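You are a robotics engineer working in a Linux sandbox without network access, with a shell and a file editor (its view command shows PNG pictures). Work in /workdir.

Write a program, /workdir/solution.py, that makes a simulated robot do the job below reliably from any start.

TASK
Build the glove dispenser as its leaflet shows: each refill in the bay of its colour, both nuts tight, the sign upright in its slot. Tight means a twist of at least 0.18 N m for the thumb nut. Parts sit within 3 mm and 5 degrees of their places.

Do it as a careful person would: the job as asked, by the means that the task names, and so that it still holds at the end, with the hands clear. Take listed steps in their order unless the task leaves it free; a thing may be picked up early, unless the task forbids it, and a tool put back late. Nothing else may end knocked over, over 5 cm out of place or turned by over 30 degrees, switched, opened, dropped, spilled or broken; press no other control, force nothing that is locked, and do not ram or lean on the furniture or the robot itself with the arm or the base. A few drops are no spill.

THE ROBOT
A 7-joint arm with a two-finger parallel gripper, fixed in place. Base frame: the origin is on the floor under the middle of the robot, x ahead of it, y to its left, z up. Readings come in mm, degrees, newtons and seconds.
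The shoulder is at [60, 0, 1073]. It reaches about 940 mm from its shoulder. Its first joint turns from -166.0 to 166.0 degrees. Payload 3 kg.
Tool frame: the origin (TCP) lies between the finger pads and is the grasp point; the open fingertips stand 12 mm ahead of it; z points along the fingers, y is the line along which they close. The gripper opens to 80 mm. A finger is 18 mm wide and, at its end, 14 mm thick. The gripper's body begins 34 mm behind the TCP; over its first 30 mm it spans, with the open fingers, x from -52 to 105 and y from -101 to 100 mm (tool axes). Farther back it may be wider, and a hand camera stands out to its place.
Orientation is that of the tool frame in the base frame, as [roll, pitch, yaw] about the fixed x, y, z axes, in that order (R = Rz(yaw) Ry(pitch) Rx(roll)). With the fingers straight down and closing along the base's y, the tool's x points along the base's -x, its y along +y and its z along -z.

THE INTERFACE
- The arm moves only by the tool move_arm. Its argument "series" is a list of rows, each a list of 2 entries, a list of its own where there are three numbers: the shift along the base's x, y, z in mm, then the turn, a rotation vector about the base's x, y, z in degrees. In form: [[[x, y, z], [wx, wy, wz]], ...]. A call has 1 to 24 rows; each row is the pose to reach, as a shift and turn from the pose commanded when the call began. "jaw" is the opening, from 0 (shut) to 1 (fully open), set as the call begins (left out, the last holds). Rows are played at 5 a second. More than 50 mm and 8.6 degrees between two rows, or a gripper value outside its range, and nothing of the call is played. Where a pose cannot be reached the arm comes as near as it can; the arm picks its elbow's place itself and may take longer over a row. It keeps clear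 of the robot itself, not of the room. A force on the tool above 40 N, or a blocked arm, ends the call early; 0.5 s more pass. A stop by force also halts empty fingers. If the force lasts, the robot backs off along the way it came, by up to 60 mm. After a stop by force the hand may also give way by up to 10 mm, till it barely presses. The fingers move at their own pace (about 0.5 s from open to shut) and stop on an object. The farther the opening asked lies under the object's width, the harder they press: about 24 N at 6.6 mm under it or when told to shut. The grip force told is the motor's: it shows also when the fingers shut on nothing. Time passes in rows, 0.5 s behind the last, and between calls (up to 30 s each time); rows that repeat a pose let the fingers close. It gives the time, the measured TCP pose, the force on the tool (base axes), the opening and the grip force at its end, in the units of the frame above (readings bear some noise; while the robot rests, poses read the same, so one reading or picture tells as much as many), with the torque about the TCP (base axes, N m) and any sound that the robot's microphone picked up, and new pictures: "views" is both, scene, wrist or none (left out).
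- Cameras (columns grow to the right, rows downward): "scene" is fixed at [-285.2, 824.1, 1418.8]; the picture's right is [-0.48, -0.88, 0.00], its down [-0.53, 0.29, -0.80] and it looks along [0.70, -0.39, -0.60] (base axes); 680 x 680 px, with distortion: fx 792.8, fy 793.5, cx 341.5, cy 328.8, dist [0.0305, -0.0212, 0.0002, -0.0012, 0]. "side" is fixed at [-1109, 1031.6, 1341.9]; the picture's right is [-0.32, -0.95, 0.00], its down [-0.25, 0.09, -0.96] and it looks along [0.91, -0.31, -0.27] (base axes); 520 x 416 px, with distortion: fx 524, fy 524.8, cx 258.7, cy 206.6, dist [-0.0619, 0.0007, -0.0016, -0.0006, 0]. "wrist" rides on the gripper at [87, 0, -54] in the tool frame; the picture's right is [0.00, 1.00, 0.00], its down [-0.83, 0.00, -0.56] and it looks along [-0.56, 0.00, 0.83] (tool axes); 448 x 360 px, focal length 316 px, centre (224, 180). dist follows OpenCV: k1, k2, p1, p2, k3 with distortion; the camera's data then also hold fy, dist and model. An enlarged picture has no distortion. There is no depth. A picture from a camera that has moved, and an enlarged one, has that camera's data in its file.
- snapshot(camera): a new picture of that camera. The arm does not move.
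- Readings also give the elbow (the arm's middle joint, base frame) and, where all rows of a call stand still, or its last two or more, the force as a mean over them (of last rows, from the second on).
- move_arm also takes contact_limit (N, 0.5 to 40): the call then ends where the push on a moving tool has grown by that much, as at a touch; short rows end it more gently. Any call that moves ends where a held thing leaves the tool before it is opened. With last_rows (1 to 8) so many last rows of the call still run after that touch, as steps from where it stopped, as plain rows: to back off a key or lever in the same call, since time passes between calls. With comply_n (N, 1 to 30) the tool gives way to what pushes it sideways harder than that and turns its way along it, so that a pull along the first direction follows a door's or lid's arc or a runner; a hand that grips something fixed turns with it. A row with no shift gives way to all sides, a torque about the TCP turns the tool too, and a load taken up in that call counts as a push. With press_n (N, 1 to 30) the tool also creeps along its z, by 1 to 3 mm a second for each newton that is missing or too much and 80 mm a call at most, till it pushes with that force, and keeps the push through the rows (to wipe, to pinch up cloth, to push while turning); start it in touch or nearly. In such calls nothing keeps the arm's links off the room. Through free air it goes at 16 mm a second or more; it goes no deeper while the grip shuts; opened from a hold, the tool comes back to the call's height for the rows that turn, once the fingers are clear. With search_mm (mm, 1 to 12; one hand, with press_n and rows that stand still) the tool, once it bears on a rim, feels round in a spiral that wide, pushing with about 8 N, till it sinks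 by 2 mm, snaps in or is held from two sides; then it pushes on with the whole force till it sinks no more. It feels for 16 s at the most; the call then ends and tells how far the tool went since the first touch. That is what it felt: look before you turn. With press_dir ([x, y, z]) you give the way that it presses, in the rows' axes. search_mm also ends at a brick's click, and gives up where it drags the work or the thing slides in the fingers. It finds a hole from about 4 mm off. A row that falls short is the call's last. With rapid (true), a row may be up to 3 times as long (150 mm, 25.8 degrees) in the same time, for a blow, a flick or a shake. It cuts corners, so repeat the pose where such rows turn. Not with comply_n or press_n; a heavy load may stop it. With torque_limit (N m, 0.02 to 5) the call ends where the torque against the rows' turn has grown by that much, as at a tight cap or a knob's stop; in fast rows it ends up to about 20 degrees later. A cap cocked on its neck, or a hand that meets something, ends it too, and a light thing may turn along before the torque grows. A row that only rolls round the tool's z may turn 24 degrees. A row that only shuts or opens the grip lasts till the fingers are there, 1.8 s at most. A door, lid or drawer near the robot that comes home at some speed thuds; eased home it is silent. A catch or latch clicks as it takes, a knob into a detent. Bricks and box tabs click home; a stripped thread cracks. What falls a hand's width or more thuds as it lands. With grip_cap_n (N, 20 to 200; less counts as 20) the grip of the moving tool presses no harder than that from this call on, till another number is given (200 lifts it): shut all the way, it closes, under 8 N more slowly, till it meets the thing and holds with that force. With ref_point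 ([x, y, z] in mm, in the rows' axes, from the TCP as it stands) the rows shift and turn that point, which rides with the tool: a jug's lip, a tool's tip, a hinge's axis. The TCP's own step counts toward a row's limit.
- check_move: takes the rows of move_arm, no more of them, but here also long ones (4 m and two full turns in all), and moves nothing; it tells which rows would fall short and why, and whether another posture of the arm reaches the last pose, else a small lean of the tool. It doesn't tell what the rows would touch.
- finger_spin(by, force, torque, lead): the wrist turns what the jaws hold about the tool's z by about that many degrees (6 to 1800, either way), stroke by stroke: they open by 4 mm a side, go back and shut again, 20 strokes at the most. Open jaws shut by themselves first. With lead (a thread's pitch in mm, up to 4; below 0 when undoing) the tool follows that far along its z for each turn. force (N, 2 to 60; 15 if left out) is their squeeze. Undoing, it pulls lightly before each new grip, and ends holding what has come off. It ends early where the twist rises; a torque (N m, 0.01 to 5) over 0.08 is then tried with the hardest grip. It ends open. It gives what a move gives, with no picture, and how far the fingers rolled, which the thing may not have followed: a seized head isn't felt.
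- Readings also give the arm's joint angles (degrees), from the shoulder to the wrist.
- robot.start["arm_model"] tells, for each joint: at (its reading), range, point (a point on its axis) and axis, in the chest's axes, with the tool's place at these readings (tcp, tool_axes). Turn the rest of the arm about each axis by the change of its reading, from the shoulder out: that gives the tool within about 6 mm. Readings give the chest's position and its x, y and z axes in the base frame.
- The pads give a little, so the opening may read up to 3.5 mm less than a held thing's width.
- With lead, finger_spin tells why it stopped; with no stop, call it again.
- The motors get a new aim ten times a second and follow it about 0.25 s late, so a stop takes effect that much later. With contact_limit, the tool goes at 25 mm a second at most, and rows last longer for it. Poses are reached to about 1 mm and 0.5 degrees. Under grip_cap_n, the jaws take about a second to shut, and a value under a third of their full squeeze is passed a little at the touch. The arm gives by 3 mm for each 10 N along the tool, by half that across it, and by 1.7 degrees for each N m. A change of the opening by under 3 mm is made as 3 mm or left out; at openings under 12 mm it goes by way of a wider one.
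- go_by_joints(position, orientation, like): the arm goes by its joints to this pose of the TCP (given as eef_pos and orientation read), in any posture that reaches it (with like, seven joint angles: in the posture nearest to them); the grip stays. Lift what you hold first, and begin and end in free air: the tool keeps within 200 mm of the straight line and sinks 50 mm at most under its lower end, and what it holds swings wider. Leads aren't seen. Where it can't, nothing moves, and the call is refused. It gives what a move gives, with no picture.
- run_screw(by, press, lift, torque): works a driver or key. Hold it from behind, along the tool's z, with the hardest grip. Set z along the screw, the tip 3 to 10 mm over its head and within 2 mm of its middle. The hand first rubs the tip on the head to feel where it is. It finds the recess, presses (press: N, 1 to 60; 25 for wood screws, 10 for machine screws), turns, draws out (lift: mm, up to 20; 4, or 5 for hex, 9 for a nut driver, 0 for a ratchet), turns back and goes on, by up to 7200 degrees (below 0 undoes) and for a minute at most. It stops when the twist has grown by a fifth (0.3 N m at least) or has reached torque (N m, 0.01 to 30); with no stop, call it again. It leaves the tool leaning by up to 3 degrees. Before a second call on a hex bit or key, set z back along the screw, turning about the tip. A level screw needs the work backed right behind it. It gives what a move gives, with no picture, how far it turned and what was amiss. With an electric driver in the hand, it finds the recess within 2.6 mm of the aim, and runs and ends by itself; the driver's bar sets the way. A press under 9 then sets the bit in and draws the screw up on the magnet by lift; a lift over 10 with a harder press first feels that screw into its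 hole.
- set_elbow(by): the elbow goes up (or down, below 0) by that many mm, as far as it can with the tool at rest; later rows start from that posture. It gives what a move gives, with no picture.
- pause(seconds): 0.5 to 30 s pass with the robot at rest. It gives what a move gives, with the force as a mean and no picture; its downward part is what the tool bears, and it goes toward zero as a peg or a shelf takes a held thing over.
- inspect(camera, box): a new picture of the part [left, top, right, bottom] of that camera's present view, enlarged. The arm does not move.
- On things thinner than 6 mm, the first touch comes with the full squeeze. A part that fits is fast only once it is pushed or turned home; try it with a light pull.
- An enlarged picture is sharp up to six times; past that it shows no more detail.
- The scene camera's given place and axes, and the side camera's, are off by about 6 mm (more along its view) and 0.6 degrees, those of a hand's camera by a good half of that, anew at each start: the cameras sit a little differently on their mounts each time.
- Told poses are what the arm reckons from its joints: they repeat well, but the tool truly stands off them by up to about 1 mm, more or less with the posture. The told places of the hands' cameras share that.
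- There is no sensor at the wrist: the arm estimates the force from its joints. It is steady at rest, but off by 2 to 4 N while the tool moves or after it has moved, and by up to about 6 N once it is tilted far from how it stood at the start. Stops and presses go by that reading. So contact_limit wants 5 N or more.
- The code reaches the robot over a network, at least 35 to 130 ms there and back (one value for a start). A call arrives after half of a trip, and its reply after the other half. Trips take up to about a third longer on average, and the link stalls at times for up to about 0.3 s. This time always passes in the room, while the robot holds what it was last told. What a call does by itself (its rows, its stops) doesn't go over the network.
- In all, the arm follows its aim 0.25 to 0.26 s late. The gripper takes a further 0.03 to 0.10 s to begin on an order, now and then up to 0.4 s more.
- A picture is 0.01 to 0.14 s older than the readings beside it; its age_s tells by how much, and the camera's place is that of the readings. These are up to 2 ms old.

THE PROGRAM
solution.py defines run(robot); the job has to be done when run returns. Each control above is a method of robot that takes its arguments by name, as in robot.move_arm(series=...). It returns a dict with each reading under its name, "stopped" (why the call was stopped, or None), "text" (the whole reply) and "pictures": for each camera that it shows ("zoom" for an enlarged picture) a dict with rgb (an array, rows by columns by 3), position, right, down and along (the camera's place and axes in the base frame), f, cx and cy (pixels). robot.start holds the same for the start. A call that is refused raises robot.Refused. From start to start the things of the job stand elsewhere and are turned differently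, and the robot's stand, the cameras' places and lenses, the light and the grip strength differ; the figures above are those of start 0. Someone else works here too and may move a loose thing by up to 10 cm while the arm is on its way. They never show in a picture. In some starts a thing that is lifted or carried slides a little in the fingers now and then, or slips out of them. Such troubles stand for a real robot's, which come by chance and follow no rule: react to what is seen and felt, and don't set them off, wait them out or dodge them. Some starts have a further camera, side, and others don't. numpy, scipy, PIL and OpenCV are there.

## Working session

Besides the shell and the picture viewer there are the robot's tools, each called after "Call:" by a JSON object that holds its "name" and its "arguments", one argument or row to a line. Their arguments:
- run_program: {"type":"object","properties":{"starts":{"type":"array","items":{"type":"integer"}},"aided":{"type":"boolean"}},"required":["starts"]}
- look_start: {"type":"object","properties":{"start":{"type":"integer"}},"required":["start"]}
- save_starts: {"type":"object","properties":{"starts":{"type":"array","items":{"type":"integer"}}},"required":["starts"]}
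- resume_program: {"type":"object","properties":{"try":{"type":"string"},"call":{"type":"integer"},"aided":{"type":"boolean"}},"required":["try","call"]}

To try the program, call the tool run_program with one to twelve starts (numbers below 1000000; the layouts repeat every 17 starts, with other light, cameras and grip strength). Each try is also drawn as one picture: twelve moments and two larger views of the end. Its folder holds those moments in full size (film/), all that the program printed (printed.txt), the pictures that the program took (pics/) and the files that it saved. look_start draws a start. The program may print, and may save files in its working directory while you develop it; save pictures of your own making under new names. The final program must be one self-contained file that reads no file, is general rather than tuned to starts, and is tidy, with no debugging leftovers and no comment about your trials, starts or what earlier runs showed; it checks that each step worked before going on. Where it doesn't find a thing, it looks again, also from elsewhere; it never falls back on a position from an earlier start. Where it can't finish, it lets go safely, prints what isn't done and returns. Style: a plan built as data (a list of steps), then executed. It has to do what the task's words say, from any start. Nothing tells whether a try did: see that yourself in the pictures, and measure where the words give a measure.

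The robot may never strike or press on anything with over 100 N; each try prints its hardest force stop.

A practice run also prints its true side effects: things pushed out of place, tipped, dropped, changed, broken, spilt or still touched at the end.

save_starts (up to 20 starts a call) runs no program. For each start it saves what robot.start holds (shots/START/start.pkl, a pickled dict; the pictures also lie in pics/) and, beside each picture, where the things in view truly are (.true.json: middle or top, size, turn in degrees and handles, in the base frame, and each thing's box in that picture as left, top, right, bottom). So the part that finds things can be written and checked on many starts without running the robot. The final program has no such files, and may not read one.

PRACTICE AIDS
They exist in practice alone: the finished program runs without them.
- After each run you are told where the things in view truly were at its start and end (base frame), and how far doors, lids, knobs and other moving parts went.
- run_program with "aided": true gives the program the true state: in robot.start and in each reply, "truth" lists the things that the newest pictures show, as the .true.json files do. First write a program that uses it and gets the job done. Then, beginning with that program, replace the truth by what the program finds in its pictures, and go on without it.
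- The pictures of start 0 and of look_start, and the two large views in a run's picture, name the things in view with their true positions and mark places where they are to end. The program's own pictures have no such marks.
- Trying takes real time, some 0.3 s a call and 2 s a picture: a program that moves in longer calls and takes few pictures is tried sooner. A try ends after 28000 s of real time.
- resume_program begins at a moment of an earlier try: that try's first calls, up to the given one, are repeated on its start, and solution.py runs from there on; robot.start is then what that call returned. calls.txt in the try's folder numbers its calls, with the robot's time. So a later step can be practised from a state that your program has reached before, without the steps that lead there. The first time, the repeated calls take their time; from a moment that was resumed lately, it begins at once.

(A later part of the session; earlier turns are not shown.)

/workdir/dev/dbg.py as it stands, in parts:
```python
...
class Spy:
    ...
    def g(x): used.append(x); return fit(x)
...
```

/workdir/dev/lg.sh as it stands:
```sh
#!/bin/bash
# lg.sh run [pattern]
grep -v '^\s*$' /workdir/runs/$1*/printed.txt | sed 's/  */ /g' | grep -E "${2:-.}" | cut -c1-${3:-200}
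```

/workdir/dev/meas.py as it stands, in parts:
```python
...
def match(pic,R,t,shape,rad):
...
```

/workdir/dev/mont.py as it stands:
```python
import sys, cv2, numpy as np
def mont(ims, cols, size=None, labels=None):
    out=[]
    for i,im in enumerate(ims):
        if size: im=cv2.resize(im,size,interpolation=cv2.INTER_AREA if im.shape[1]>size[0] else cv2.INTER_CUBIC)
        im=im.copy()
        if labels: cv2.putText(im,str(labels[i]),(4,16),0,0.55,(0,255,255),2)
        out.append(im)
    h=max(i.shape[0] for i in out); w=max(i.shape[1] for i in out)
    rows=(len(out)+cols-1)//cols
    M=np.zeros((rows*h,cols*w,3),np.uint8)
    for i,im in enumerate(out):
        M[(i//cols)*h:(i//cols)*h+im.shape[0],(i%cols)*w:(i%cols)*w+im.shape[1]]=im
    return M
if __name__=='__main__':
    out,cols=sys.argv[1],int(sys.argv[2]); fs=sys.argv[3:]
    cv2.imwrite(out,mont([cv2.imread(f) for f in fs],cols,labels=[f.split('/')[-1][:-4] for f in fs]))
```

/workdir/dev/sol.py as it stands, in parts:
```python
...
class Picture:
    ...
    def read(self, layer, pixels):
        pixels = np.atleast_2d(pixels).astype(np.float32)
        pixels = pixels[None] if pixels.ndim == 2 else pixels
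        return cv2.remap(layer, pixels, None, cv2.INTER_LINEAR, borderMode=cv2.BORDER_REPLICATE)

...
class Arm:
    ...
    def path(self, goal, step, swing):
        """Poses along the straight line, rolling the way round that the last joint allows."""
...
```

View /workdir/v/a.png

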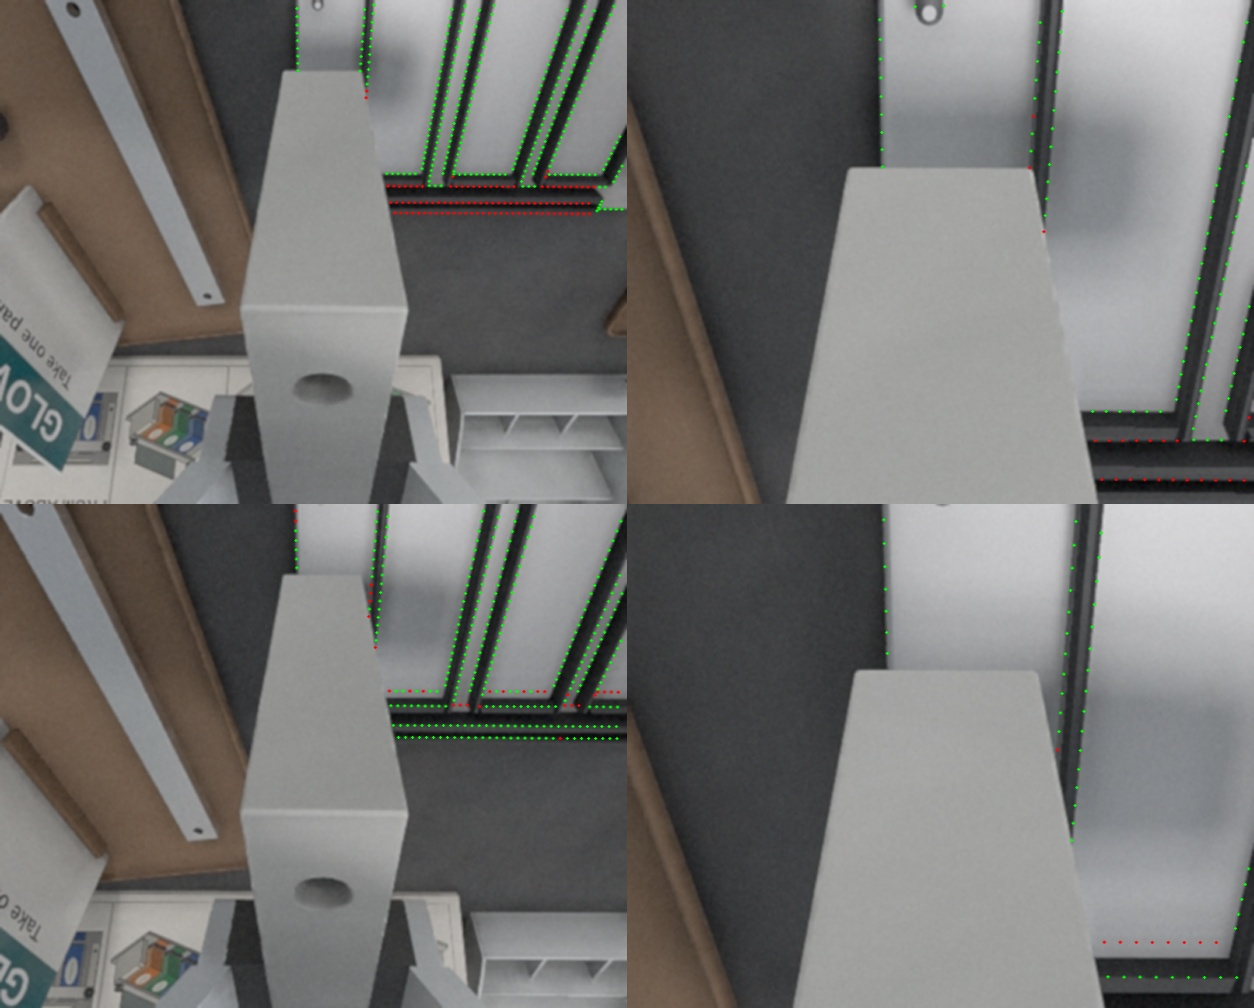

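```bash
cd /workdir; dev/lg.sh 022_start4 . 270 | grep -v "move_a 2 \[\[" | awk '/> let_go/{n++} n>=7' | grep -v "TEXT wrist\|^> " | head -48 | cut -c1-200
```

```text
 FIT82 see_loose x1 sup 0.95 col 1.00 seen 1.00 moved [ 0.02 0.3 0.32 0.14 -0.07 -0. ] at [576.99 556.12 827.81] yaw -177.30 sd [0.04 0.18 0.15 0.24 0.26 0.01]
 #302 t397 move_a 1 [[1.0, -2.9, -0.7], [3.8, 0.1, -0.0]] -> [577.2, 555.5, 834.5] F[-1.1, 2.2, -0.6] g38.4/0.0 q7 -41.8 ez 1185 
 HEIGHT centre_on 6.102943026172625
 TRUE thumb nut [576.0, 557.0, 825.0] 91.0 0
 #311 t467 finger {'by': 1800.0, 'lead': 1.0, 'torque': 0.35} -> [575.2, 557.2, 832.4] F[-0.9, 1.4, -0.4] g39.2/0.0 q7 110.9 ez 1185 
 TEXT mean force: [-0.79, 1.25, -0.47] | wrist_torque: [-0.15, -0.16, -0.09] | fingers rolled: 1060.0 | strokes: 7
 FIT83 see_loose x1 sup 0.94 col 1.00 seen 1.00 moved [ 1.78 1.21 -0.54 -0.09 0.02 0. ] at [575.27 554.82 824.69] yaw -177.30 sd [0.08 0.17 0.13 0.23 0.25 0.01]
 #314 t468 move_a 1 [[0.1, -2.4, 1.8], [0.3, 1.0, 0.0]] -> [575.5, 554.7, 834.6] F[-0.5, 2.0, -0.1] g39.2/0.0 q7 110.0 ez 1187 
 HEIGHT centre_on 2.973513832122876
 TRUE thumb nut [576.0, 557.0, 823.0] -75.0 0
 #315 t528 finger {'by': 1358.46, 'lead': 1.0, 'torque': 0.35} -> [575.4, 557.4, 832.9] F[0.4, 1.4, 0.4] g39.6/0.0 q7 102.0 ez 1188 
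 TEXT mean force: [0.51, 1.35, 0.35] | wrist_torque: [-0.08, -0.07, 0.04] | fingers rolled: 890.0 | strokes: 6
 FIT84 see_loose x1 sup 0.88 col 1.00 seen 1.00 moved [ 0.28 0.17 -0.56 -0.12 0.03 0. ] at [575. 554.64 822.43] yaw -177.30 sd [0.11 0.18 0.15 0.25 0.25 0.01]
 #318 t529 move_a 1 [[-0.4, -2.8, -1.0], [-0.6, 0.4, -0.0]] -> [574.9, 554.6, 831.8] F[-0.7, 2.0, 1.4] g39.6/0.0 q7 102.0 ez 1188 
 HEIGHT centre_on 0.7101718120735541
 TRUE dispenser base [464.0, 514.0, 774.0] -138.0 0
 TRUE side cheek [384.0, 441.0, 768.0] 43.0 0
 TRUE side cheek [546.0, 587.0, 768.0] 42.0 0
 TRUE thumb nut [575.0, 555.0, 822.0] 47.0 0
 #319 t570 finger {'by': 543.66, 'lead': 1.0, 'torque': 0.35} -> [574.1, 555.4, 832.0] F[-1.1, 0.5, 0.9] g38.4/0.1 q7 -65.3 ez 1179 the twist at the wrist rose to the torque asked for
 TEXT mean force: [-1.09, 0.54, 1.05] | wrist_torque: [-0.12, -0.24, -0.11] | fingers rolled: 234.0 | strokes: 5 | stopped: the twist at the wrist rose to the torque asked for
 FIT85 see_loose x1 sup 0.89 col 1.00 seen 1.00 moved [-0.09 0.25 -0.63 0.31 0.21 -0. ] at [575.1 554.4 821.99] yaw -177.30 sd [0.12 0.18 0.15 0.25 0.26 0.01]
 #322 t571 move_a 1 [[1.0, -1.0, -0.5], [0.4, 0.1, -0.0]] -> [575.6, 554.8, 832.0] F[-0.5, 2.4, 1.6] g38.4/0.1 q7 -65.6 ez 1179 
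 HEIGHT centre_on 0.2777883803073564
 #324 t573 move_a 1 [[0.0, 0.0, 0.0], [0.0, 0.0, 0.0]] -> [574.8, 554.6, 831.2] F[0.0, 3.2, 1.1] g38.4/0.1 q7 -65.5 ez 1180 
 TRUE thumb nut [575.0, 555.0, 822.0] 41.0 0
 #326 t576 move_a 8 [[0.0, 0.0, 0.0], [0.0, 0.1, -60.0]] -> [574.1, 554.9, 831.3] F[-4.8, 1.1, 2.1] g24.8/34.5 q7 -9.7 ez 1185 
 #327 t577 move_a 1 [[0.0, 0.0, 0.0], [-0.0, -0.0, -8.0]] -> [574.0, 554.9, 831.2] F[-4.3, 0.2, 1.3] g24.8/34.6 q7 -2.7 ez 1186 
 #328 t578 move_a 1 [[0.0, 0.0, 0.0], [-0.0, -0.0, -8.0]] -> [574.1, 555.1, 831.2] F[-4.8, 1.2, 0.9] g24.8/35.0 q7 4.3 ez 1186 
 #329 t579 move_a 1 [[0.0, 0.0, 0.0], [-0.0, 0.0, -8.0]] -> [574.3, 555.3, 831.3] F[-2.3, 4.2, 0.9] g25.2/35.0 q7 12.1 ez 1186 
 #330 t580 move_a 1 [[0.0, 0.0, 0.0], [-0.0, -0.0, -8.0]] -> [574.2, 555.3, 831.3] F[-3.4, 3.4, 0.6] g24.8/35.6 q7 19.3 ez 1187 
 HEIGHT stands_fast False
 #332 t630 finger {'by': 388.0, 'lead': 1.0, 'torque': 0.35} -> [574.1, 555.3, 831.5] F[-1.4, 0.9, 1.3] g39.6/0.0 q7 -83.7 ez 1177 the twist at the wrist rose to the torque asked for
 TEXT mean force: [-1.42, 0.97, 1.27] | wrist_torque: [-0.25, -0.22, -0.07] | fingers rolled: 363.0 | strokes: 6 | stopped: the twist at the wrist rose to the torque asked for
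 FIT86 see_loose x1 sup 0.88 col 1.00 seen 1.00 moved [ 0.17 0.21 -0.25 0.1 0.09 -0. ] at [574.94 554.18 821.95] yaw -177.30 sd [0.17 0.13 0.14 0.24 0.26 0.01]
 #335 t631 move_a 1 [[0.8, -1.1, -0.1], [-0.0, 0.0, 0.0]] -> [575.5, 553.8, 831.5] F[-0.3, -0.6, 0.5] g39.6/0.1 q7 -83.8 ez 1177 
 HEIGHT centre_on 0.23193861021843531
 #342 t638 move_a 1 [[0.0, 0.0, 0.0], [0.0, 0.0, 0.0]] -> [575.4, 554.0, 831.3] F[-0.9, 0.8, 0.4] g39.6/0.1 q7 -83.8 ez 1177 
 #344 t642 move_a 8 [[0.0, 0.0, 0.0], [0.1, -0.1, -60.0]] -> [574.3, 554.2, 830.9] F[-2.9, 0.4, 0.8] g24.8/34.9 q7 -28.3 ez 1184 
 TRUE thumb nut [575.0, 555.0, 822.0] 38.0 0
 #345 t642 move_a 1 [[0.0, 0.0, 0.0], [-0.0, -0.0, -8.0]] -> [574.2, 554.2, 830.9] F[-0.5, -0.2, 2.5] g24.8/34.3 q7 -21.3 ez 1185 
 #346 t643 move_a 1 [[0.0, 0.0, 0.0], [-0.0, -0.0, -8.0]] -> [574.3, 554.4, 830.9] F[-1.1, 5.0, 0.1] g25.2/35.7 q7 -13.8 ez 1185 
 #347 t644 move_a 1 [[0.0, 0.0, 0.0], [-0.0, -0.0, -8.0]] -> [574.1, 554.2, 830.9] F[-5.3, 0.1, 1.7] g24.8/35.1 q7 -6.2 ez 1186 
 #348 t645 move_a 1 [[0.0, 0.0, 0.0], [-0.0, -0.0, -8.0]] -> [574.4, 554.7, 830.9] F[-1.7, 3.2, -0.4] g24.8/35.1 q7 0.7 ez 1186 
 HEIGHT stands_fast False
 TRUE blue glove refill [510.0, 553.0, 768.0] 42.0 0
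 #350 t695 finger {'by': 371.5, 'lead': 1.0, 'torque': 0.35} -> [575.1, 554.1, 831.1] F[-2.0, 0.5, 0.2] g39.2/0.0 q7 -45.0 ez 1182 
 TEXT mean force: [-2.07, 0.5, 0.15] | wrist_torque: [-0.02, -0.17, -0.13] | fingers rolled: 372.0 | strokes: 6
```

```bash
cd /workdir; dev/lg.sh 022_start6 . 270 | grep -v "move_a 2 \[\[" | awk '/> take sign/{n++} n>=1' | grep -v "TEXT wrist\|^> " | grep -B40 -m1 "^! survey" | cut -c1-190
```

```text
! check_seat: the sign does not sit in its place
! fit: the sign does not sit in its place
 #419 t770 move_a 1 [[0.0, 0.0, 0.0], [0.0, 0.0, 0.0]] -> [538.2, 542.3, 1016.3] F[0.9, -0.8, 1.8] g80.2/0.0 q7 -70.5 ez 1277 
 #420 t771 move_a 1 [[0.0, 0.0, 5.0], [0.0, 0.0, 0.0]] -> [538.2, 542.1, 1020.9] F[0.3, -0.9, 0.9] g80.2/0.1 q7 -70.6 ez 1278 
 #421 t773 move_a 11 [[-95.2, -62.1, -15.3], [-8.5, -0.0, -79.3]] {'jaw': 1.0} -> [443.8, 480.3, 1005.2] F[-0.8, 0.1, -0.2] g80.2/0.1 q7 3.4 ez 1319 
 #423 t777 move_a 11 [[46.9, -2.4, 0.4], [0.2, -0.0, 75.5]] {'jaw': 1.0} -> [489.8, 478.0, 1006.5] F[0.7, -0.7, 0.7] g80.2/0.0 q7 -61.5 ez 1330 
 #425 t782 move_a 21 [[-57.1, 48.6, -0.9], [-0.4, -0.4, -150.4]] {'jaw': 1.0} -> [433.1, 526.5, 1005.0] F[-0.5, -0.4, 1.5] g80.2/0.2 q7 67.3 ez 1331 
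 #427 t786 move_a 14 [[-263.5, 87.5, 53.5], [2.6, -3.7, 103.7]] {'jaw': 1.0} -> [168.8, 613.9, 1058.9] F[0.8, 0.0, 0.7] g80.2/0.1 q7 5.3 ez 1329 
 #429 t789 move_a 8 [[280.2, -126.4, -0.4], [0.1, -0.2, -28.6]] {'jaw': 1.0} -> [449.6, 487.5, 1058.9] F[-0.2, -0.4, 0.3] g80.2/0.1 q7 2.2 ez 1331 
 #431 t792 move_a 8 [[184.7, -244.5, -0.4], [-0.4, 0.0, -28.7]] {'jaw': 1.0} -> [634.4, 243.4, 1058.3] F[-0.6, 0.6, 1.0] g80.2/0.1 q7 0.2 ez 1331 
 #433 t795 move_a 10 [[20.2, 88.7, 0.2], [0.3, -0.1, -69.8]] {'jaw': 1.0} -> [655.1, 331.5, 1058.4] F[-1.4, -1.0, 0.6] g80.2/0.0 q7 66.9 ez 1316 
 #435 t800 move_a 19 [[56.0, -137.9, 0.1], [-0.0, 0.3, 140.2]] {'jaw': 1.0} -> [710.3, 193.8, 1057.6] F[0.3, -0.5, 0.2] g80.2/0.0 q7 -67.4 ez 1318 
 #437 t806 move_a 20 [[-604.3, 485.7, 0.9], [0.2, -0.3, -83.3]] {'jaw': 1.0} -> [107.8, 679.7, 1059.9] F[-1.3, -0.8, -1.0] g80.2/0.0 q7 74.4 ez 1313 
 #439 t811 move_a 19 [[145.1, -28.3, -1.4], [0.1, 0.1, 140.2]] {'jaw': 1.0} -> [251.7, 651.6, 1057.7] F[0.9, -0.3, -0.8] g80.2/0.0 q7 -60.0 ez 1308 
 #441 t814 move_a 9 [[288.4, -171.0, 0.8], [0.1, -0.3, -28.6]] {'jaw': 1.0} -> [539.8, 480.5, 1059.0] F[0.1, 0.5, 0.6] g80.2/0.0 q7 -62.6 ez 1315 
 #443 t819 move_a 18 [[-676.2, 111.5, -0.5], [-0.2, 0.3, -13.1]] {'jaw': 1.0} -> [-136.5, 592.1, 1057.9] F[1.7, -0.4, -0.1] g80.2/0.1 q7 11.6 ez 1318 
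 #445 t826 move_a 22 [[665.9, -531.5, 0.5], [0.1, 0.1, -92.9]] {'jaw': 1.0} -> [529.7, 61.4, 1058.9] F[-1.5, -1.1, -1.1] g80.2/0.0 q7 -6.6 ez 1394 
 #446 t827 move_a 5 [[151.3, -120.8, 0.1], [0.0, -0.0, -21.1]] {'jaw': 1.0} -> [680.5, -59.8, 1059.0] F[0.1, -1.4, -0.1] g80.2/0.0 q7 -2.3 ez 1330 
 #448 t833 move_a 19 [[-537.5, 526.2, -0.5], [0.0, -0.4, 85.6]] {'jaw': 1.0} -> [144.4, 465.4, 1058.7] F[-0.9, -1.2, 1.3] g80.2/0.0 q7 -1.9 ez 1394 
 #450 t836 move_a 6 [[210.9, -95.0, -0.2], [-0.3, 0.1, -28.5]] {'jaw': 1.0} -> [355.3, 370.2, 1058.6] F[0.8, 1.0, -0.5] g80.2/0.0 q7 -0.8 ez 1394 
 #452 t839 move_a 6 [[140.8, -185.4, -0.1], [-0.1, 0.2, -28.5]] {'jaw': 1.0} -> [494.7, 186.6, 1057.8] F[0.4, -1.2, -0.7] g80.2/0.0 q7 0.2 ez 1393 
 #454 t843 move_a 10 [[21.6, 87.3, 0.7], [0.0, -0.3, -70.1]] {'jaw': 1.0} -> [517.0, 272.2, 1058.6] F[-0.2, -0.9, 0.0] g80.2/0.1 q7 66.7 ez 1389 
 #456 t848 move_a 19 [[55.9, -136.9, -0.1], [-0.1, -0.3, 140.3]] {'jaw': 1.0} -> [572.4, 135.5, 1058.0] F[0.2, 1.8, 0.7] g80.2/0.2 q7 -67.1 ez 1389 
 #458 t852 move_a 16 [[-493.0, 396.4, 0.5], [-0.1, 0.1, -83.4]] {'jaw': 1.0} -> [79.3, 532.1, 1059.1] F[-1.8, -2.1, 2.5] g80.2/0.0 q7 67.5 ez 1388 
 #460 t857 move_a 19 [[147.0, -28.4, -0.6], [-0.1, 0.3, 140.2]] {'jaw': 1.0} -> [226.6, 504.0, 1058.0] F[-0.5, -2.0, 1.6] g80.2/0.2 q7 -67.0 ez 1389 
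 #462 t860 move_a 7 [[219.7, -140.5, 0.5], [0.3, -0.2, -28.7]] {'jaw': 1.0} -> [446.3, 362.6, 1059.3] F[-0.6, 0.9, -0.5] g80.2/0.1 q7 -66.6 ez 1389 
 #464 t864 move_a 14 [[-535.6, 86.9, -0.8], [-0.2, 0.3, -12.8]] {'jaw': 1.0} -> [-89.4, 450.2, 1058.7] F[0.8, -0.3, 0.2] g80.2/0.1 q7 -6.1 ez 1390 
 #466 t870 move_a 20 [[620.8, -495.7, -0.2], [-0.0, -0.1, -113.9]] {'jaw': 1.0} -> [531.3, -44.8, 1058.1] F[-0.7, -1.6, 1.1] g80.2/0.1 q7 0.3 ez 1393 
 #468 t875 move_a 21 [[-344.9, 752.2, -9.8], [3.8, -5.5, 85.4]] {'jaw': 1.0} -> [186.7, 708.1, 1048.6] F[0.5, -0.1, 0.7] g80.2/0.0 q7 9.7 ez 1248 
 #470 t878 move_a 9 [[321.7, -146.5, -0.3], [-0.0, 0.5, -28.6]] {'jaw': 1.0} -> [508.2, 561.2, 1048.3] F[1.4, 0.8, 1.1] g80.2/0.1 q7 6.7 ez 1254 
 #472 t882 move_a 9 [[213.6, -281.3, 0.0], [-0.3, -0.3, -28.6]] {'jaw': 1.0} -> [721.7, 279.4, 1047.4] F[1.2, 0.4, -0.1] g80.2/0.2 q7 4.9 ez 1257 
 #474 t885 move_a 9 [[-38.2, 152.7, -30.1], [-1.6, -12.4, -59.1]] {'jaw': 1.0} -> [684.0, 432.3, 1018.1] F[2.4, -0.1, 0.0] g80.2/0.0 q7 75.8 ez 1248 
 #476 t889 move_a 16 [[118.9, -287.6, -0.8], [0.2, -0.3, 119.3]] {'jaw': 1.0} -> [801.8, 144.8, 1017.5] F[1.1, -0.2, 0.3] g80.2/0.1 q7 -66.1 ez 1248 
 #478 t895 move_a 22 [[-672.3, 539.9, -0.2], [-0.1, 0.2, -55.0]] {'jaw': 1.0} -> [130.2, 685.1, 1017.5] F[2.0, -2.0, 1.0] g80.2/0.0 q7 71.1 ez 1307 
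 #479 t896 move_a 3 [[-91.7, 73.6, -0.0], [-0.0, 0.0, -7.5]] {'jaw': 1.0} -> [38.6, 758.2, 1016.7] F[0.9, -0.9, 1.7] g80.2/0.1 q7 83.8 ez 1237 
 #481 t901 move_a 16 [[305.3, -56.5, 0.6], [-0.2, 0.0, 119.3]] {'jaw': 1.0} -> [343.6, 701.9, 1017.3] F[-0.3, 0.3, -0.3] g80.2/0.0 q7 -56.8 ez 1220 
 #483 t904 move_a 10 [[300.5, -220.5, 0.0], [-0.0, -0.0, -28.9]] {'jaw': 1.0} -> [643.7, 481.0, 1016.8] F[0.7, -0.1, 2.5] g80.2/0.0 q7 -58.0 ez 1229 
 #485 t909 move_a 21 [[-809.8, 201.1, 31.5], [-11.2, -3.8, -2.2]] {'jaw': 1.0} -> [-165.9, 682.9, 1048.3] F[0.3, 0.2, 0.3] g80.2/0.1 q7 14.2 ez 1232 
 #487 t915 move_a 22 [[667.9, -534.0, 0.0], [0.1, -0.0, -80.9]] {'jaw': 1.0} -> [503.0, 147.6, 1049.0] F[-0.8, 0.4, 1.4] g80.2/0.0 q7 -11.1 ez 1397 
 #488 t918 move_a 9 [[273.2, -218.4, 0.0], [0.0, -0.0, -33.1]] {'jaw': 1.0} -> [772.5, -68.5, 1050.0] F[-1.0, -0.7, 0.0] g80.2/0.1 q7 3.7 ez 1266 stopped in row 9: the force on the tool pass
! survey: stopped in row 9: the force on the tool passed its limit at 62 N (the readings are from after the stop); the commanded pose is now the measured one
```

```bash
cd /workdir; dev/lg.sh 022_start6 . 270 | grep -v "move_a 2 \[\[" | awk '/> take sign/{n++} n>=1' | grep -v "TEXT wrist\|^> " | grep -B18 -m1 "^! check_seat" | cut -c1-190; ls runs/022_start6/fit*.jpg | tail -2; python - <<'E'
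import cv2,glob,numpy as np
f=sorted(glob.glob('/workdir/runs/022_start6/fit*.jpg'))
print(f[-3:])
ims=[cv2.imread(x) for x in f[-2:]]
import os
p=sorted(glob.glob('/workdir/runs/022_start6/pics/*wrist.png'))
p=[x for x in p if 500<int(os.path.basename(x)[:3])<530]; print(p)
cv2.imwrite('/workdir/v/a.png',np.hstack(ims))
E
```

```text
 FIT95 refit_base x1 sup 0.90 col 0.50 seen 0.29 moved [-0.06 0.16 0.2 0. -0. -0.03] at [468.21 510.66 731.06] yaw -49.44 sd [0.05 0.05 0.08 0.04 0.03 0.03]
 FIT96 refine_base x1 sup 0.84 col 0.50 seen 0.07 moved [ 0. 0.33 -0.08 -0. 0. 0. ] at [468.47 510.87 730.98] yaw -49.44 sd [0.07 0.08 0.35 0.01 0.01 0.01]
 TRUE gloves sign [525.0, 560.0, 822.0] 131.0 0
 #403 t752 move_a 1 [[0.5, 0.1, -3.2], [0.5, -0.2, -0.1]] -> [534.2, 549.0, 874.2] F[-0.4, -0.7, 1.8] g4.2/26.3 q7 -72.3 ez 1236 
 TRUE gloves sign [525.0, 560.0, 818.0] 131.0 0
 TRUE gloves sign [525.0, 561.0, 809.0] 131.0 1
 #410 t760 move_a 5 [[-0.0, -0.0, -9.0], [0.0, 0.0, 0.0]] {'contact_limit': 10} -> [534.3, 549.4, 861.3] F[0.3, -0.2, 1.1] g4.2/26.4 q7 -71.7 ez 1230 
 OFF [-0.13 -0.03 11.26 0.24 -0. -0. ]
 TRUE gloves sign [526.0, 561.0, 800.0] 131.0 0
 #411 t762 move_a 8 [[-0.0, -0.0, -14.3], [0.0, 0.0, 0.0]] {'contact_limit': 10} -> [535.3, 549.4, 851.9] F[1.4, -1.8, 9.2] g4.2/26.0 q7 -71.9 ez 1225 
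 FIT97 see_load x1 sup 0.97 col 0.91 seen 0.59 moved [ 0.06 -0.28 -1.1 0.36 -0.44 -0. ] at [525.82 559.97 799.27] yaw -139.45 sd [0.8 0.87 1.57 0.63 0.62 0.16]
 OFF [-0.93 -0.02 0.86 0.2 -0.34 -0.01]
 TRUE gloves sign [523.0, 559.0, 800.0] 130.0 2
 #415 t766 move_a 5 [[0.0, 0.0, 40.0], [0.0, 0.0, 0.0]] -> [534.7, 549.5, 886.6] F[-0.1, -1.8, 0.2] g8.0/0.0 q7 -72.2 ez 1241 
 #416 t767 move_a 1 [[0.0, 0.0, 4.4], [0.0, 0.0, 0.0]] -> [534.5, 549.6, 891.5] F[-0.2, -2.2, -0.7] g8.0/0.1 q7 -72.3 ez 1243 
 #417 t769 move_a 4 [[4.1, -7.3, 124.8], [-7.8, -6.5, -0.0]] {'jaw': 1.0} -> [538.9, 542.6, 1016.4] F[0.3, -0.4, 1.0] g80.2/0.1 q7 -70.5 ez 1276 
 FIT98 refit_base x1 sup 0.82 col 1.00 seen 0.58 moved [ 0.47 -0.74 0.03 0.01 -0.03 0.08] at [468.22 510.03 731.01] yaw -49.36 sd [0.08 0.06 0.13 0.04 0.04 0.03]
 FIT99 check_seat x1 sup 0.57 col 0.79 seen 0.53 moved [-0. 0. 0.01 0. -0. 0.06] at [524.77 558.6 798.47] yaw -139.30 sd [1.21 1.29 1.5 0.92 0.89 0.3 ]
! check_seat: the sign does not sit in its place
runs/022_start6/fit098.jpg
runs/022_start6/fit099.jpg
['/workdir/runs/022_start6/fit097.jpg', '/workdir/runs/022_start6/fit098.jpg', '/workdir/runs/022_start6/fit099.jpg']
['/workdir/runs/022_start6/pics/501_wrist.png', '/workdir/runs/022_start6/pics/503_wrist.png', '/workdir/runs/022_start6/pics/505_wrist.png', '/workdir/runs/022_start6/pics/507_wrist.png', '/workdir/runs/022_start6/pics/509_wrist.png', '/workdir/runs/022_start6/pics/511_wrist.png', '/workdir/runs/022_start6/pics/513_wrist.png', '/workdir/runs/022_start6/pics/515_wrist.png', '/workdir/runs/022_start6/pics/517_wrist.png', '/workdir/runs/022_start6/pics/519_wrist.png', '/workdir/runs/022_start6/pics/521_wrist.png', '/workdir/runs/022_start6/pics/524_wrist.png', '/workdir/runs/022_start6/pics/527_wrist.png', '/workdir/runs/022_start6/pics/529_wrist.png']
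```

View /workdir/v/a.png

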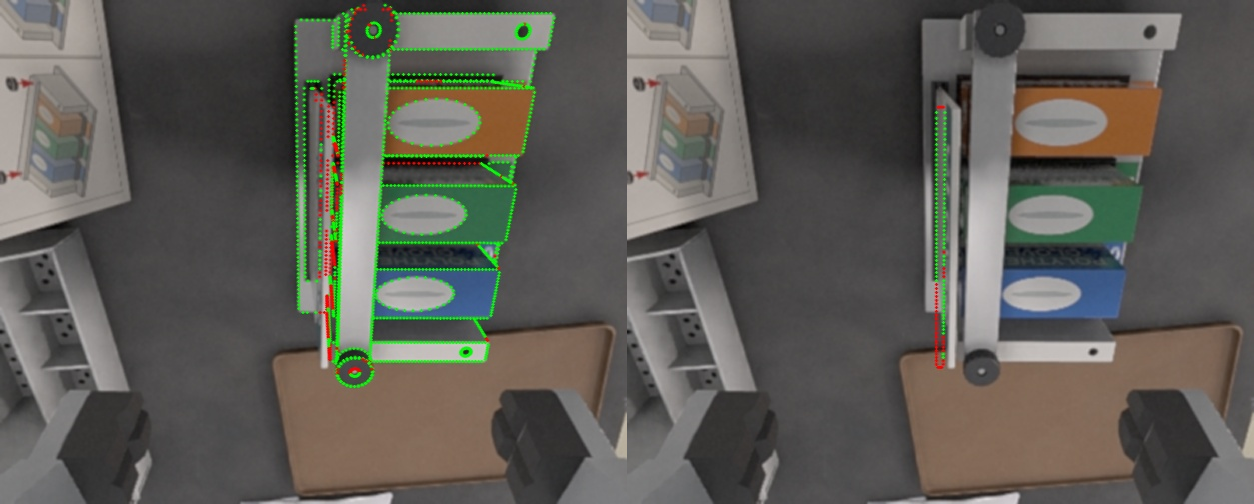

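View /workdir/runs/022_start6/film.png

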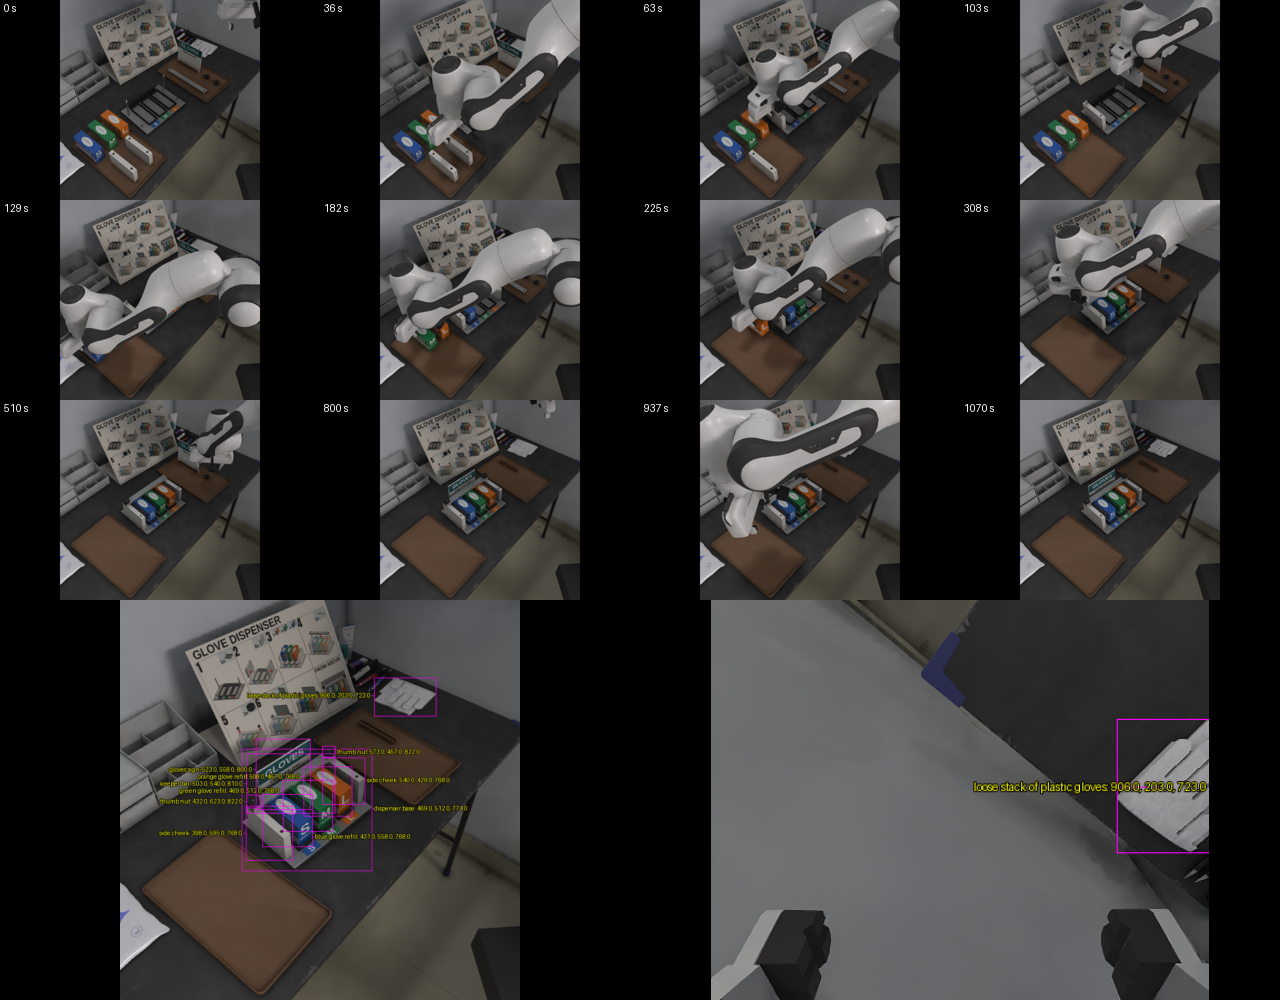

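```bash
cd /workdir; dev/lg.sh 022_start6 "^ #41[0-6]|gloves sign" 200 | tail -14; echo; dev/lg.sh 018 . 200 | tail -22; cat dev/draw.py | head -50; ls runs/022_start6/pics | grep "^4[12]"
```

```text
 TRUE gloves sign [746.0, 313.0, 952.0] 42.0 0
 TRUE gloves sign [525.0, 559.0, 954.0] 130.0 0
 TRUE gloves sign [524.0, 560.0, 826.0] 131.0 1
 TRUE gloves sign [525.0, 560.0, 822.0] 131.0 0
 TRUE gloves sign [525.0, 560.0, 818.0] 131.0 0
 TRUE gloves sign [525.0, 561.0, 809.0] 131.0 1
 #410 t760 move_a 5 [[-0.0, -0.0, -9.0], [0.0, 0.0, 0.0]] {'contact_limit': 10} -> [534.3, 549.4, 861.3] F[0.3, -0.2, 1.1] g4.2/26.4 q7 -71.7 ez 1230 
 TRUE gloves sign [526.0, 561.0, 800.0] 131.0 0
 #411 t762 move_a 8 [[-0.0, -0.0, -14.3], [0.0, 0.0, 0.0]] {'contact_limit': 10} -> [535.3, 549.4, 851.9] F[1.4, -1.8, 9.2] g4.2/26.0 q7 -71.9 ez 1225 
 #413 t763 move_a 2 [[0.0, 0.0, 0.0], [0.0, 0.0, 0.0]] {'jaw': 0.04} -> [535.0, 549.3, 851.9] F[0.3, -0.1, 0.6] g4.2/25.8 q7 -71.8 ez 1225 
 #414 t765 move_a 2 [[0.0, 0.0, 0.0], [0.0, 0.0, 0.0]] {'jaw': 0.1} -> [535.0, 549.3, 851.9] F[1.2, 0.1, 0.6] g8.0/0.0 q7 -71.8 ez 1225 
 TRUE gloves sign [523.0, 559.0, 800.0] 130.0 2
 #415 t766 move_a 5 [[0.0, 0.0, 40.0], [0.0, 0.0, 0.0]] -> [534.7, 549.5, 886.6] F[-0.1, -1.8, 0.2] g8.0/0.0 q7 -72.2 ez 1241 
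 #416 t767 move_a 1 [[0.0, 0.0, 4.4], [0.0, 0.0, 0.0]] -> [534.5, 549.6, 891.5] F[-0.2, -2.2, -0.7] g8.0/0.1 q7 -72.3 ez 1243 

 #450 t828 move_a 2 [[-0.0, -0.0, -5.3], [0.0, 0.0, 0.0]] -> [494.9, 522.6, 874.0] F[1.8, -2.0, -0.4] g4.1/23.7 q7 -72.5 ez 1274 
 #451 t829 move_a 2 [[0.0, 0.0, 0.0], [0.3, 0.2, -0.1]] -> [495.0, 522.5, 873.8] F[2.4, -1.7, -0.6] g4.1/24.1 q7 -72.5 ez 1273 
 #452 t830 move_a 2 [[0.0, 0.0, 0.0], [0.1, -0.1, 0.2]] -> [494.9, 522.3, 874.5] F[2.2, -2.2, -0.8] g4.1/24.4 q7 -72.9 ez 1275 
 #453 t831 move_a 2 [[0.3, -0.1, -0.0], [0.0, 0.0, 0.0]] -> [496.1, 521.9, 874.2] F[2.3, -1.8, -0.7] g4.1/23.7 q7 -73.0 ez 1275 
 #454 t832 move_a 2 [[-0.4, 0.2, -0.0], [0.0, 0.0, 0.0]] -> [494.9, 522.3, 874.2] F[2.1, -1.5, -0.8] g4.1/24.6 q7 -72.9 ez 1275 
 #455 t832 move_a 2 [[0.3, -0.1, -0.0], [0.0, 0.0, 0.0]] -> [495.0, 522.3, 874.2] F[2.0, -1.4, -0.9] g4.1/24.2 q7 -72.9 ez 1275 
 #456 t834 move_a 5 [[-0.0, -0.0, -9.0], [0.0, 0.0, 0.0]] {'contact_limit': 10} -> [495.2, 522.7, 865.1] F[0.9, -1.2, 0.8] g4.1/23.8 q7 -72.5 ez 1271 
 OFF [-0.14 -0.57 10.98 -0.18 0.26 -0. ]
 #457 t836 move_a 7 [[-0.0, -0.0, -14.0], [0.0, 0.0, 0.0]] {'contact_limit': 10} -> [495.7, 522.9, 852.5] F[0.8, -1.2, 3.6] g4.1/23.5 q7 -72.2 ez 1264 
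 FIT98 see_load x1 sup 0.99 col 1.00 seen 0.61 moved [ 0.12 0.77 0.21 0.4 -0.1 0. ] at [486.18 532.94 797.37] yaw -137.10 sd [0.66 0.81 1.73 0.65 0.49 0.17]
 OFF [-0.38 0.44 -1.44 0.32 0.06 0. ]
> let_go
 #459 t837 move_a 2 [[0.0, 0.0, 0.0], [0.0, 0.0, 0.0]] {'jaw': 0.04} -> [495.7, 522.9, 852.5] F[1.1, -1.1, 4.0] g4.1/23.9 q7 -72.2 ez 1264 
 #460 t838 move_a 2 [[0.0, 0.0, 0.0], [0.0, 0.0, 0.0]] {'jaw': 0.1} -> [495.6, 522.8, 851.4] F[1.1, -0.8, 1.2] g8.1/0.0 q7 -72.2 ez 1264 
 #461 t840 move_a 5 [[0.0, 0.0, 40.0], [0.0, 0.0, 0.0]] -> [495.4, 522.2, 891.5] F[0.6, -1.3, -1.1] g8.1/0.1 q7 -73.0 ez 1282 
> check_seat sign
 #462 t841 move_a 4 [[5.9, -4.0, 125.4], [-7.6, -6.5, -0.0]] {'jaw': 1.0} -> [501.3, 518.0, 1016.7] F[1.3, -1.9, -1.5] g79.9/0.1 q7 -70.8 ez 1314 
 FIT99 refit_base x1 sup 0.87 col 0.96 seen 0.59 moved [ 0.66 0.6 -1.58 -0. 0.02 0.13] at [432.29 482.16 729.49] yaw -46.97 sd [0.07 0.05 0.13 0.04 0.04 0.03]
 FIT100 check_seat x1 sup 1.00 col 1.00 seen 0.53 moved [-0.06 0.55 -0.37 -0.06 -0.03 0.08] at [486.83 532.68 796.85] yaw -136.89 sd [0.88 0.87 0.96 0.69 0.7 0.18]
all done
cpu 35.707751542
​ 
import sys; sys.path.insert(0,'/workdir/dev')
from sol import *
from mont import mont
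import pickle,time
np.set_printoptions(precision=2,suppress=True,linewidth=200)
def draw(pic,items,k=1.5,gamma=0.7):
    im=cv2.resize((255*(np.clip(pic.image[...,::-1],0,255)/255.)**gamma).astype(np.uint8),None,fx=k,fy=k,interpolation=cv2.INTER_CUBIC)
    for it in items:
        shape,pose=it[:2]; m=Matches(pic,shape,pose,it[2] if len(it)>2 else (),0.7)
        if not m.count: continue
        for u,ok in zip(pic.project(carry(pose,m.local))[0],m.near*m.firmness):
            cv2.circle(im,tuple((((u+.5)*k-.5)*8).astype(int).tolist()),7,(0,255,0) if ok>.5 else (0,0,255),-1,cv2.LINE_AA,3)
    return im
def true_pose(t):
    T=shift(*t['centre'])@turn(Z,t['yaw'])
    if t['name']=='dispenser base': T[2,3]=730
    if t['name'] in('keeper bar','gloves sign'): T=T@turn(Z,90)
    return T
def load(l,mount=np.eye(4)):
    return Picture(l['pic'],mount,[(l['tool']@p,h) for p,h in finger_boxes(l['gap'])])
import json,glob
def rpic(run,n,mount=np.eye(4),gap=None):
    f=[f for f in glob.glob(f'/workdir/runs/{run}/pics/{n:03d}_*.json') if 'true' not in f and ('wrist' in f or 'zoom' in f)][0]
    d=json.load(open(f)); d['rgb']=cv2.imread(f[:-4]+'png')[...,::-1]
    return Picture(d,mount)
423_wrist.json
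423_wrist.png
425_wrist.json
425_wrist.png
427_wrist.json
427_wrist.png
```

```bash
cd /workdir; cat > dev/stat.py <<'E'
import sys,re,glob,numpy as np
for d in sorted(glob.glob(f'/workdir/runs/{sys.argv[1]}_*'),key=lambda s:int(s.split('start')[-1])):
    L=open(d+'/printed.txt').read().splitlines(); cur=''; out=[]; searches=[]
    for i,l in enumerate(L):
        if l.startswith('> fit '): cur=l[6:]
        m=re.match(r' FIT(\d+) (\w+) x(\d+) sup (\S+) col (\S+) seen (\S+) moved \[(.*?)\]',l)
        if m:
            mv=np.array(m[7].split(),float)
            if int(m[3])>1 or np.linalg.norm(mv[:3])>float(sys.argv[2]) or np.linalg.norm(mv[3:])>2.5 or float(m[4])<0.72: out.append(f'   {cur}: F{m[1]} {m[2]} x{m[3]} sup {m[4]} col {m[5]} {np.round(mv,1).tolist()}')
        if 'search_mm' in l: searches.append(cur)
    grip=max(float(x) for x in re.findall(r' g[\d.]+/([\d.]+)','\n'.join(L)))
    print(d.split('/')[-1],'grip',grip,'searches',searches, [l.strip() for l in L if 'CENTRE' in l]); print('\n'.join(out))
E
python dev/stat.py 022 3.2 | cut -c1-200
```

```text
022_start1 grip 26.0 searches ['keeper bar'] ['CENTRE (np.float64(0.38195770404534723),)']
   cheek: F14 refit_base x3 sup 0.82 col 0.50 [0.5, -2.0, 0.2, 0.0, -0.0, -0.0]
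022_start2 grip 24.8 searches ['cheek', 'cheek', 'cheek', 'cheek', 'cheek'] ['CENTRE (np.float64(-0.07393328522086778),)']
   cheek: F16 refit_base x3 sup 0.85 col 0.50 [0.3, -4.7, 0.6, -0.0, -0.0, -0.1]
   cheek: F24 refit_base x9 sup 0.22 col 0.50 [5.4, -0.2, -0.2, -0.0, 0.0, -0.2]
   cheek: F26 refit_base x9 sup 0.23 col 0.50 [5.2, 0.1, -0.2, -0.0, 0.0, -0.2]
022_start3 grip 40.0 searches [] ['CENTRE (np.float64(0.12030676672651652),)']
   blue refill: F23 see_load x1 sup 0.75 col 1.00 [0.5, 1.1, -6.5, 0.1, 0.2, 0.1]
   thumb nut: F76 refit_base x7 sup 0.88 col 0.96 [-2.8, -1.7, 0.1, 0.0, 0.0, 1.1]
022_start4 grip 35.9 searches ['cheek', 'cheek', 'cheek', 'cheek', 'cheek', 'keeper bar'] ['CENTRE (np.float64(0.831895199740601),)']
   cheek: F14 refit_base x4 sup 0.91 col 0.87 [4.7, 2.4, -0.2, 0.0, -0.0, 0.5]
   blue refill: F39 refine_base x1 sup 0.68 col 0.50 [-0.2, -0.0, 0.0, 0.0, 0.0, 0.0]
   green refill: F49 refine_base x1 sup 0.69 col 0.50 [-0.0, -0.0, -0.0, -0.0, -0.0, -0.0]
   orange refill: F59 refine_base x1 sup 0.68 col 0.50 [0.0, 0.0, -0.0, -0.0, 0.0, 0.0]
   keeper bar: F70 see_load x1 sup 0.85 col 1.00 [0.0, -0.7, 1.3, -4.5, 0.0, -0.1]
   thumb nut: F78 see_load x45 sup 0.72 col 1.00 [0.6, -0.4, 1.2, -3.9, 0.2, 0.0]
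   thumb nut: F94 see_load x45 sup 0.64 col 1.00 [-1.3, 1.1, -5.5, -15.4, 0.2, 0.0]
   thumb nut: F95 refit_base x9 sup 0.29 col 0.50 [-0.2, -4.6, 0.4, -0.0, 0.0, -0.3]
022_start5 grip 25.6 searches [] ['CENTRE (np.float64(-1.3295602331904552),)']
   blue refill: F26 refit_base x9 sup 0.71 col 0.42 [0.2, -0.0, 0.1, -0.0, -0.0, 0.1]
   green refill: F32 see_loose x1 sup 0.90 col 0.75 [-2.8, 1.9, -0.5, -0.1, 0.2, 0.0]
022_start6 grip 26.7 searches [] ['CENTRE (np.float64(0.22219605610373683),)']
   keeper bar: F55 see_load x1 sup 0.73 col 0.84 [0.3, 1.7, -5.8, 5.0, 0.0, -0.2]
   keeper bar: F57 see_load x1 sup 0.99 col 1.00 [-0.1, -1.4, 6.7, -5.5, 0.0, 0.2]
   thumb nut: F75 check_seat x1 sup 0.65 col 1.00 [-0.2, 0.2, 0.3, -0.1, -0.3, -0.0]
   thumb nut: F80 see_load x45 sup 0.60 col 1.00 [-0.2, -0.9, -1.0, -2.6, 0.2, -0.0]
   sign: F99 check_seat x1 sup 0.57 col 0.79 [-0.0, 0.0, 0.0, 0.0, -0.0, 0.1]
022_start7 grip 24.7 searches ['cheek', 'keeper bar'] ['CENTRE (np.float64(-0.23597404961419904),)']
   cheek: F6 refit_base x3 sup 0.86 col 0.50 [0.1, -2.1, 0.1, 0.0, 0.0, 0.0]
   cheek: F14 refit_base x3 sup 0.77 col 0.50 [0.2, -2.1, 0.4, -0.0, -0.0, 0.0]
   cheek: F18 see_load x1 sup 1.00 col 0.99 [0.2, -1.5, 1.3, -2.7, -0.2, -0.1]
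   cheek: F20 refit_base x9 sup 0.68 col 0.99 [-0.2, -0.5, -0.5, -0.0, -0.0, -0.0]
   green refill: F37 refit_base x9 sup 0.74 col 1.00 [0.1, 0.6, 0.3, -0.0, -0.0, 0.1]
   orange refill: F45 refit_base x9 sup 0.68 col 0.50 [0.1, -0.1, 0.5, 0.0, -0.0, -0.0]
   orange refill: F47 refit_base x9 sup 0.64 col 0.50 [0.6, 0.4, 0.3, 0.0, -0.0, -0.7]
   keeper bar: F57 refit_base x9 sup 0.74 col 1.00 [0.1, 0.6, -0.0, -0.0, -0.0, 0.2]
   keeper bar: F59 see_load x1 sup 0.83 col 1.00 [-0.2, -0.4, 1.8, -5.0, -0.0, 0.2]
022_start8 grip 33.0 searches [] ['CENTRE (np.float64(-0.5091881071582598),)']
   cheek: F14 refit_base x3 sup 0.76 col 0.50 [0.3, -2.0, 0.9, 0.0, -0.0, 0.1]
   blue refill: F23 see_load x1 sup 0.99 col 0.77 [-0.3, 1.8, -2.4, 3.6, 0.2, 0.1]
   green refill: F33 see_load x45 sup 0.68 col 0.89 [-0.3, -0.2, 0.2, 0.2, 0.2, 0.1]
   green refill: F35 see_load x8 sup 0.76 col 0.78 [0.1, 0.7, -0.1, 0.8, 0.2, -0.0]
   green refill: F37 refine_base x1 sup 0.00 col 0.00 [0.0, 0.0, 0.0, 0.0, 0.0, 0.0]
   orange refill: F46 refit_base x9 sup 0.73 col 0.50 [-0.2, 0.4, 0.1, -0.0, -0.0, 0.1]
   keeper bar: F55 see_load x1 sup 0.85 col 1.00 [0.1, 0.1, 3.3, -1.7, -0.0, -0.0]
```

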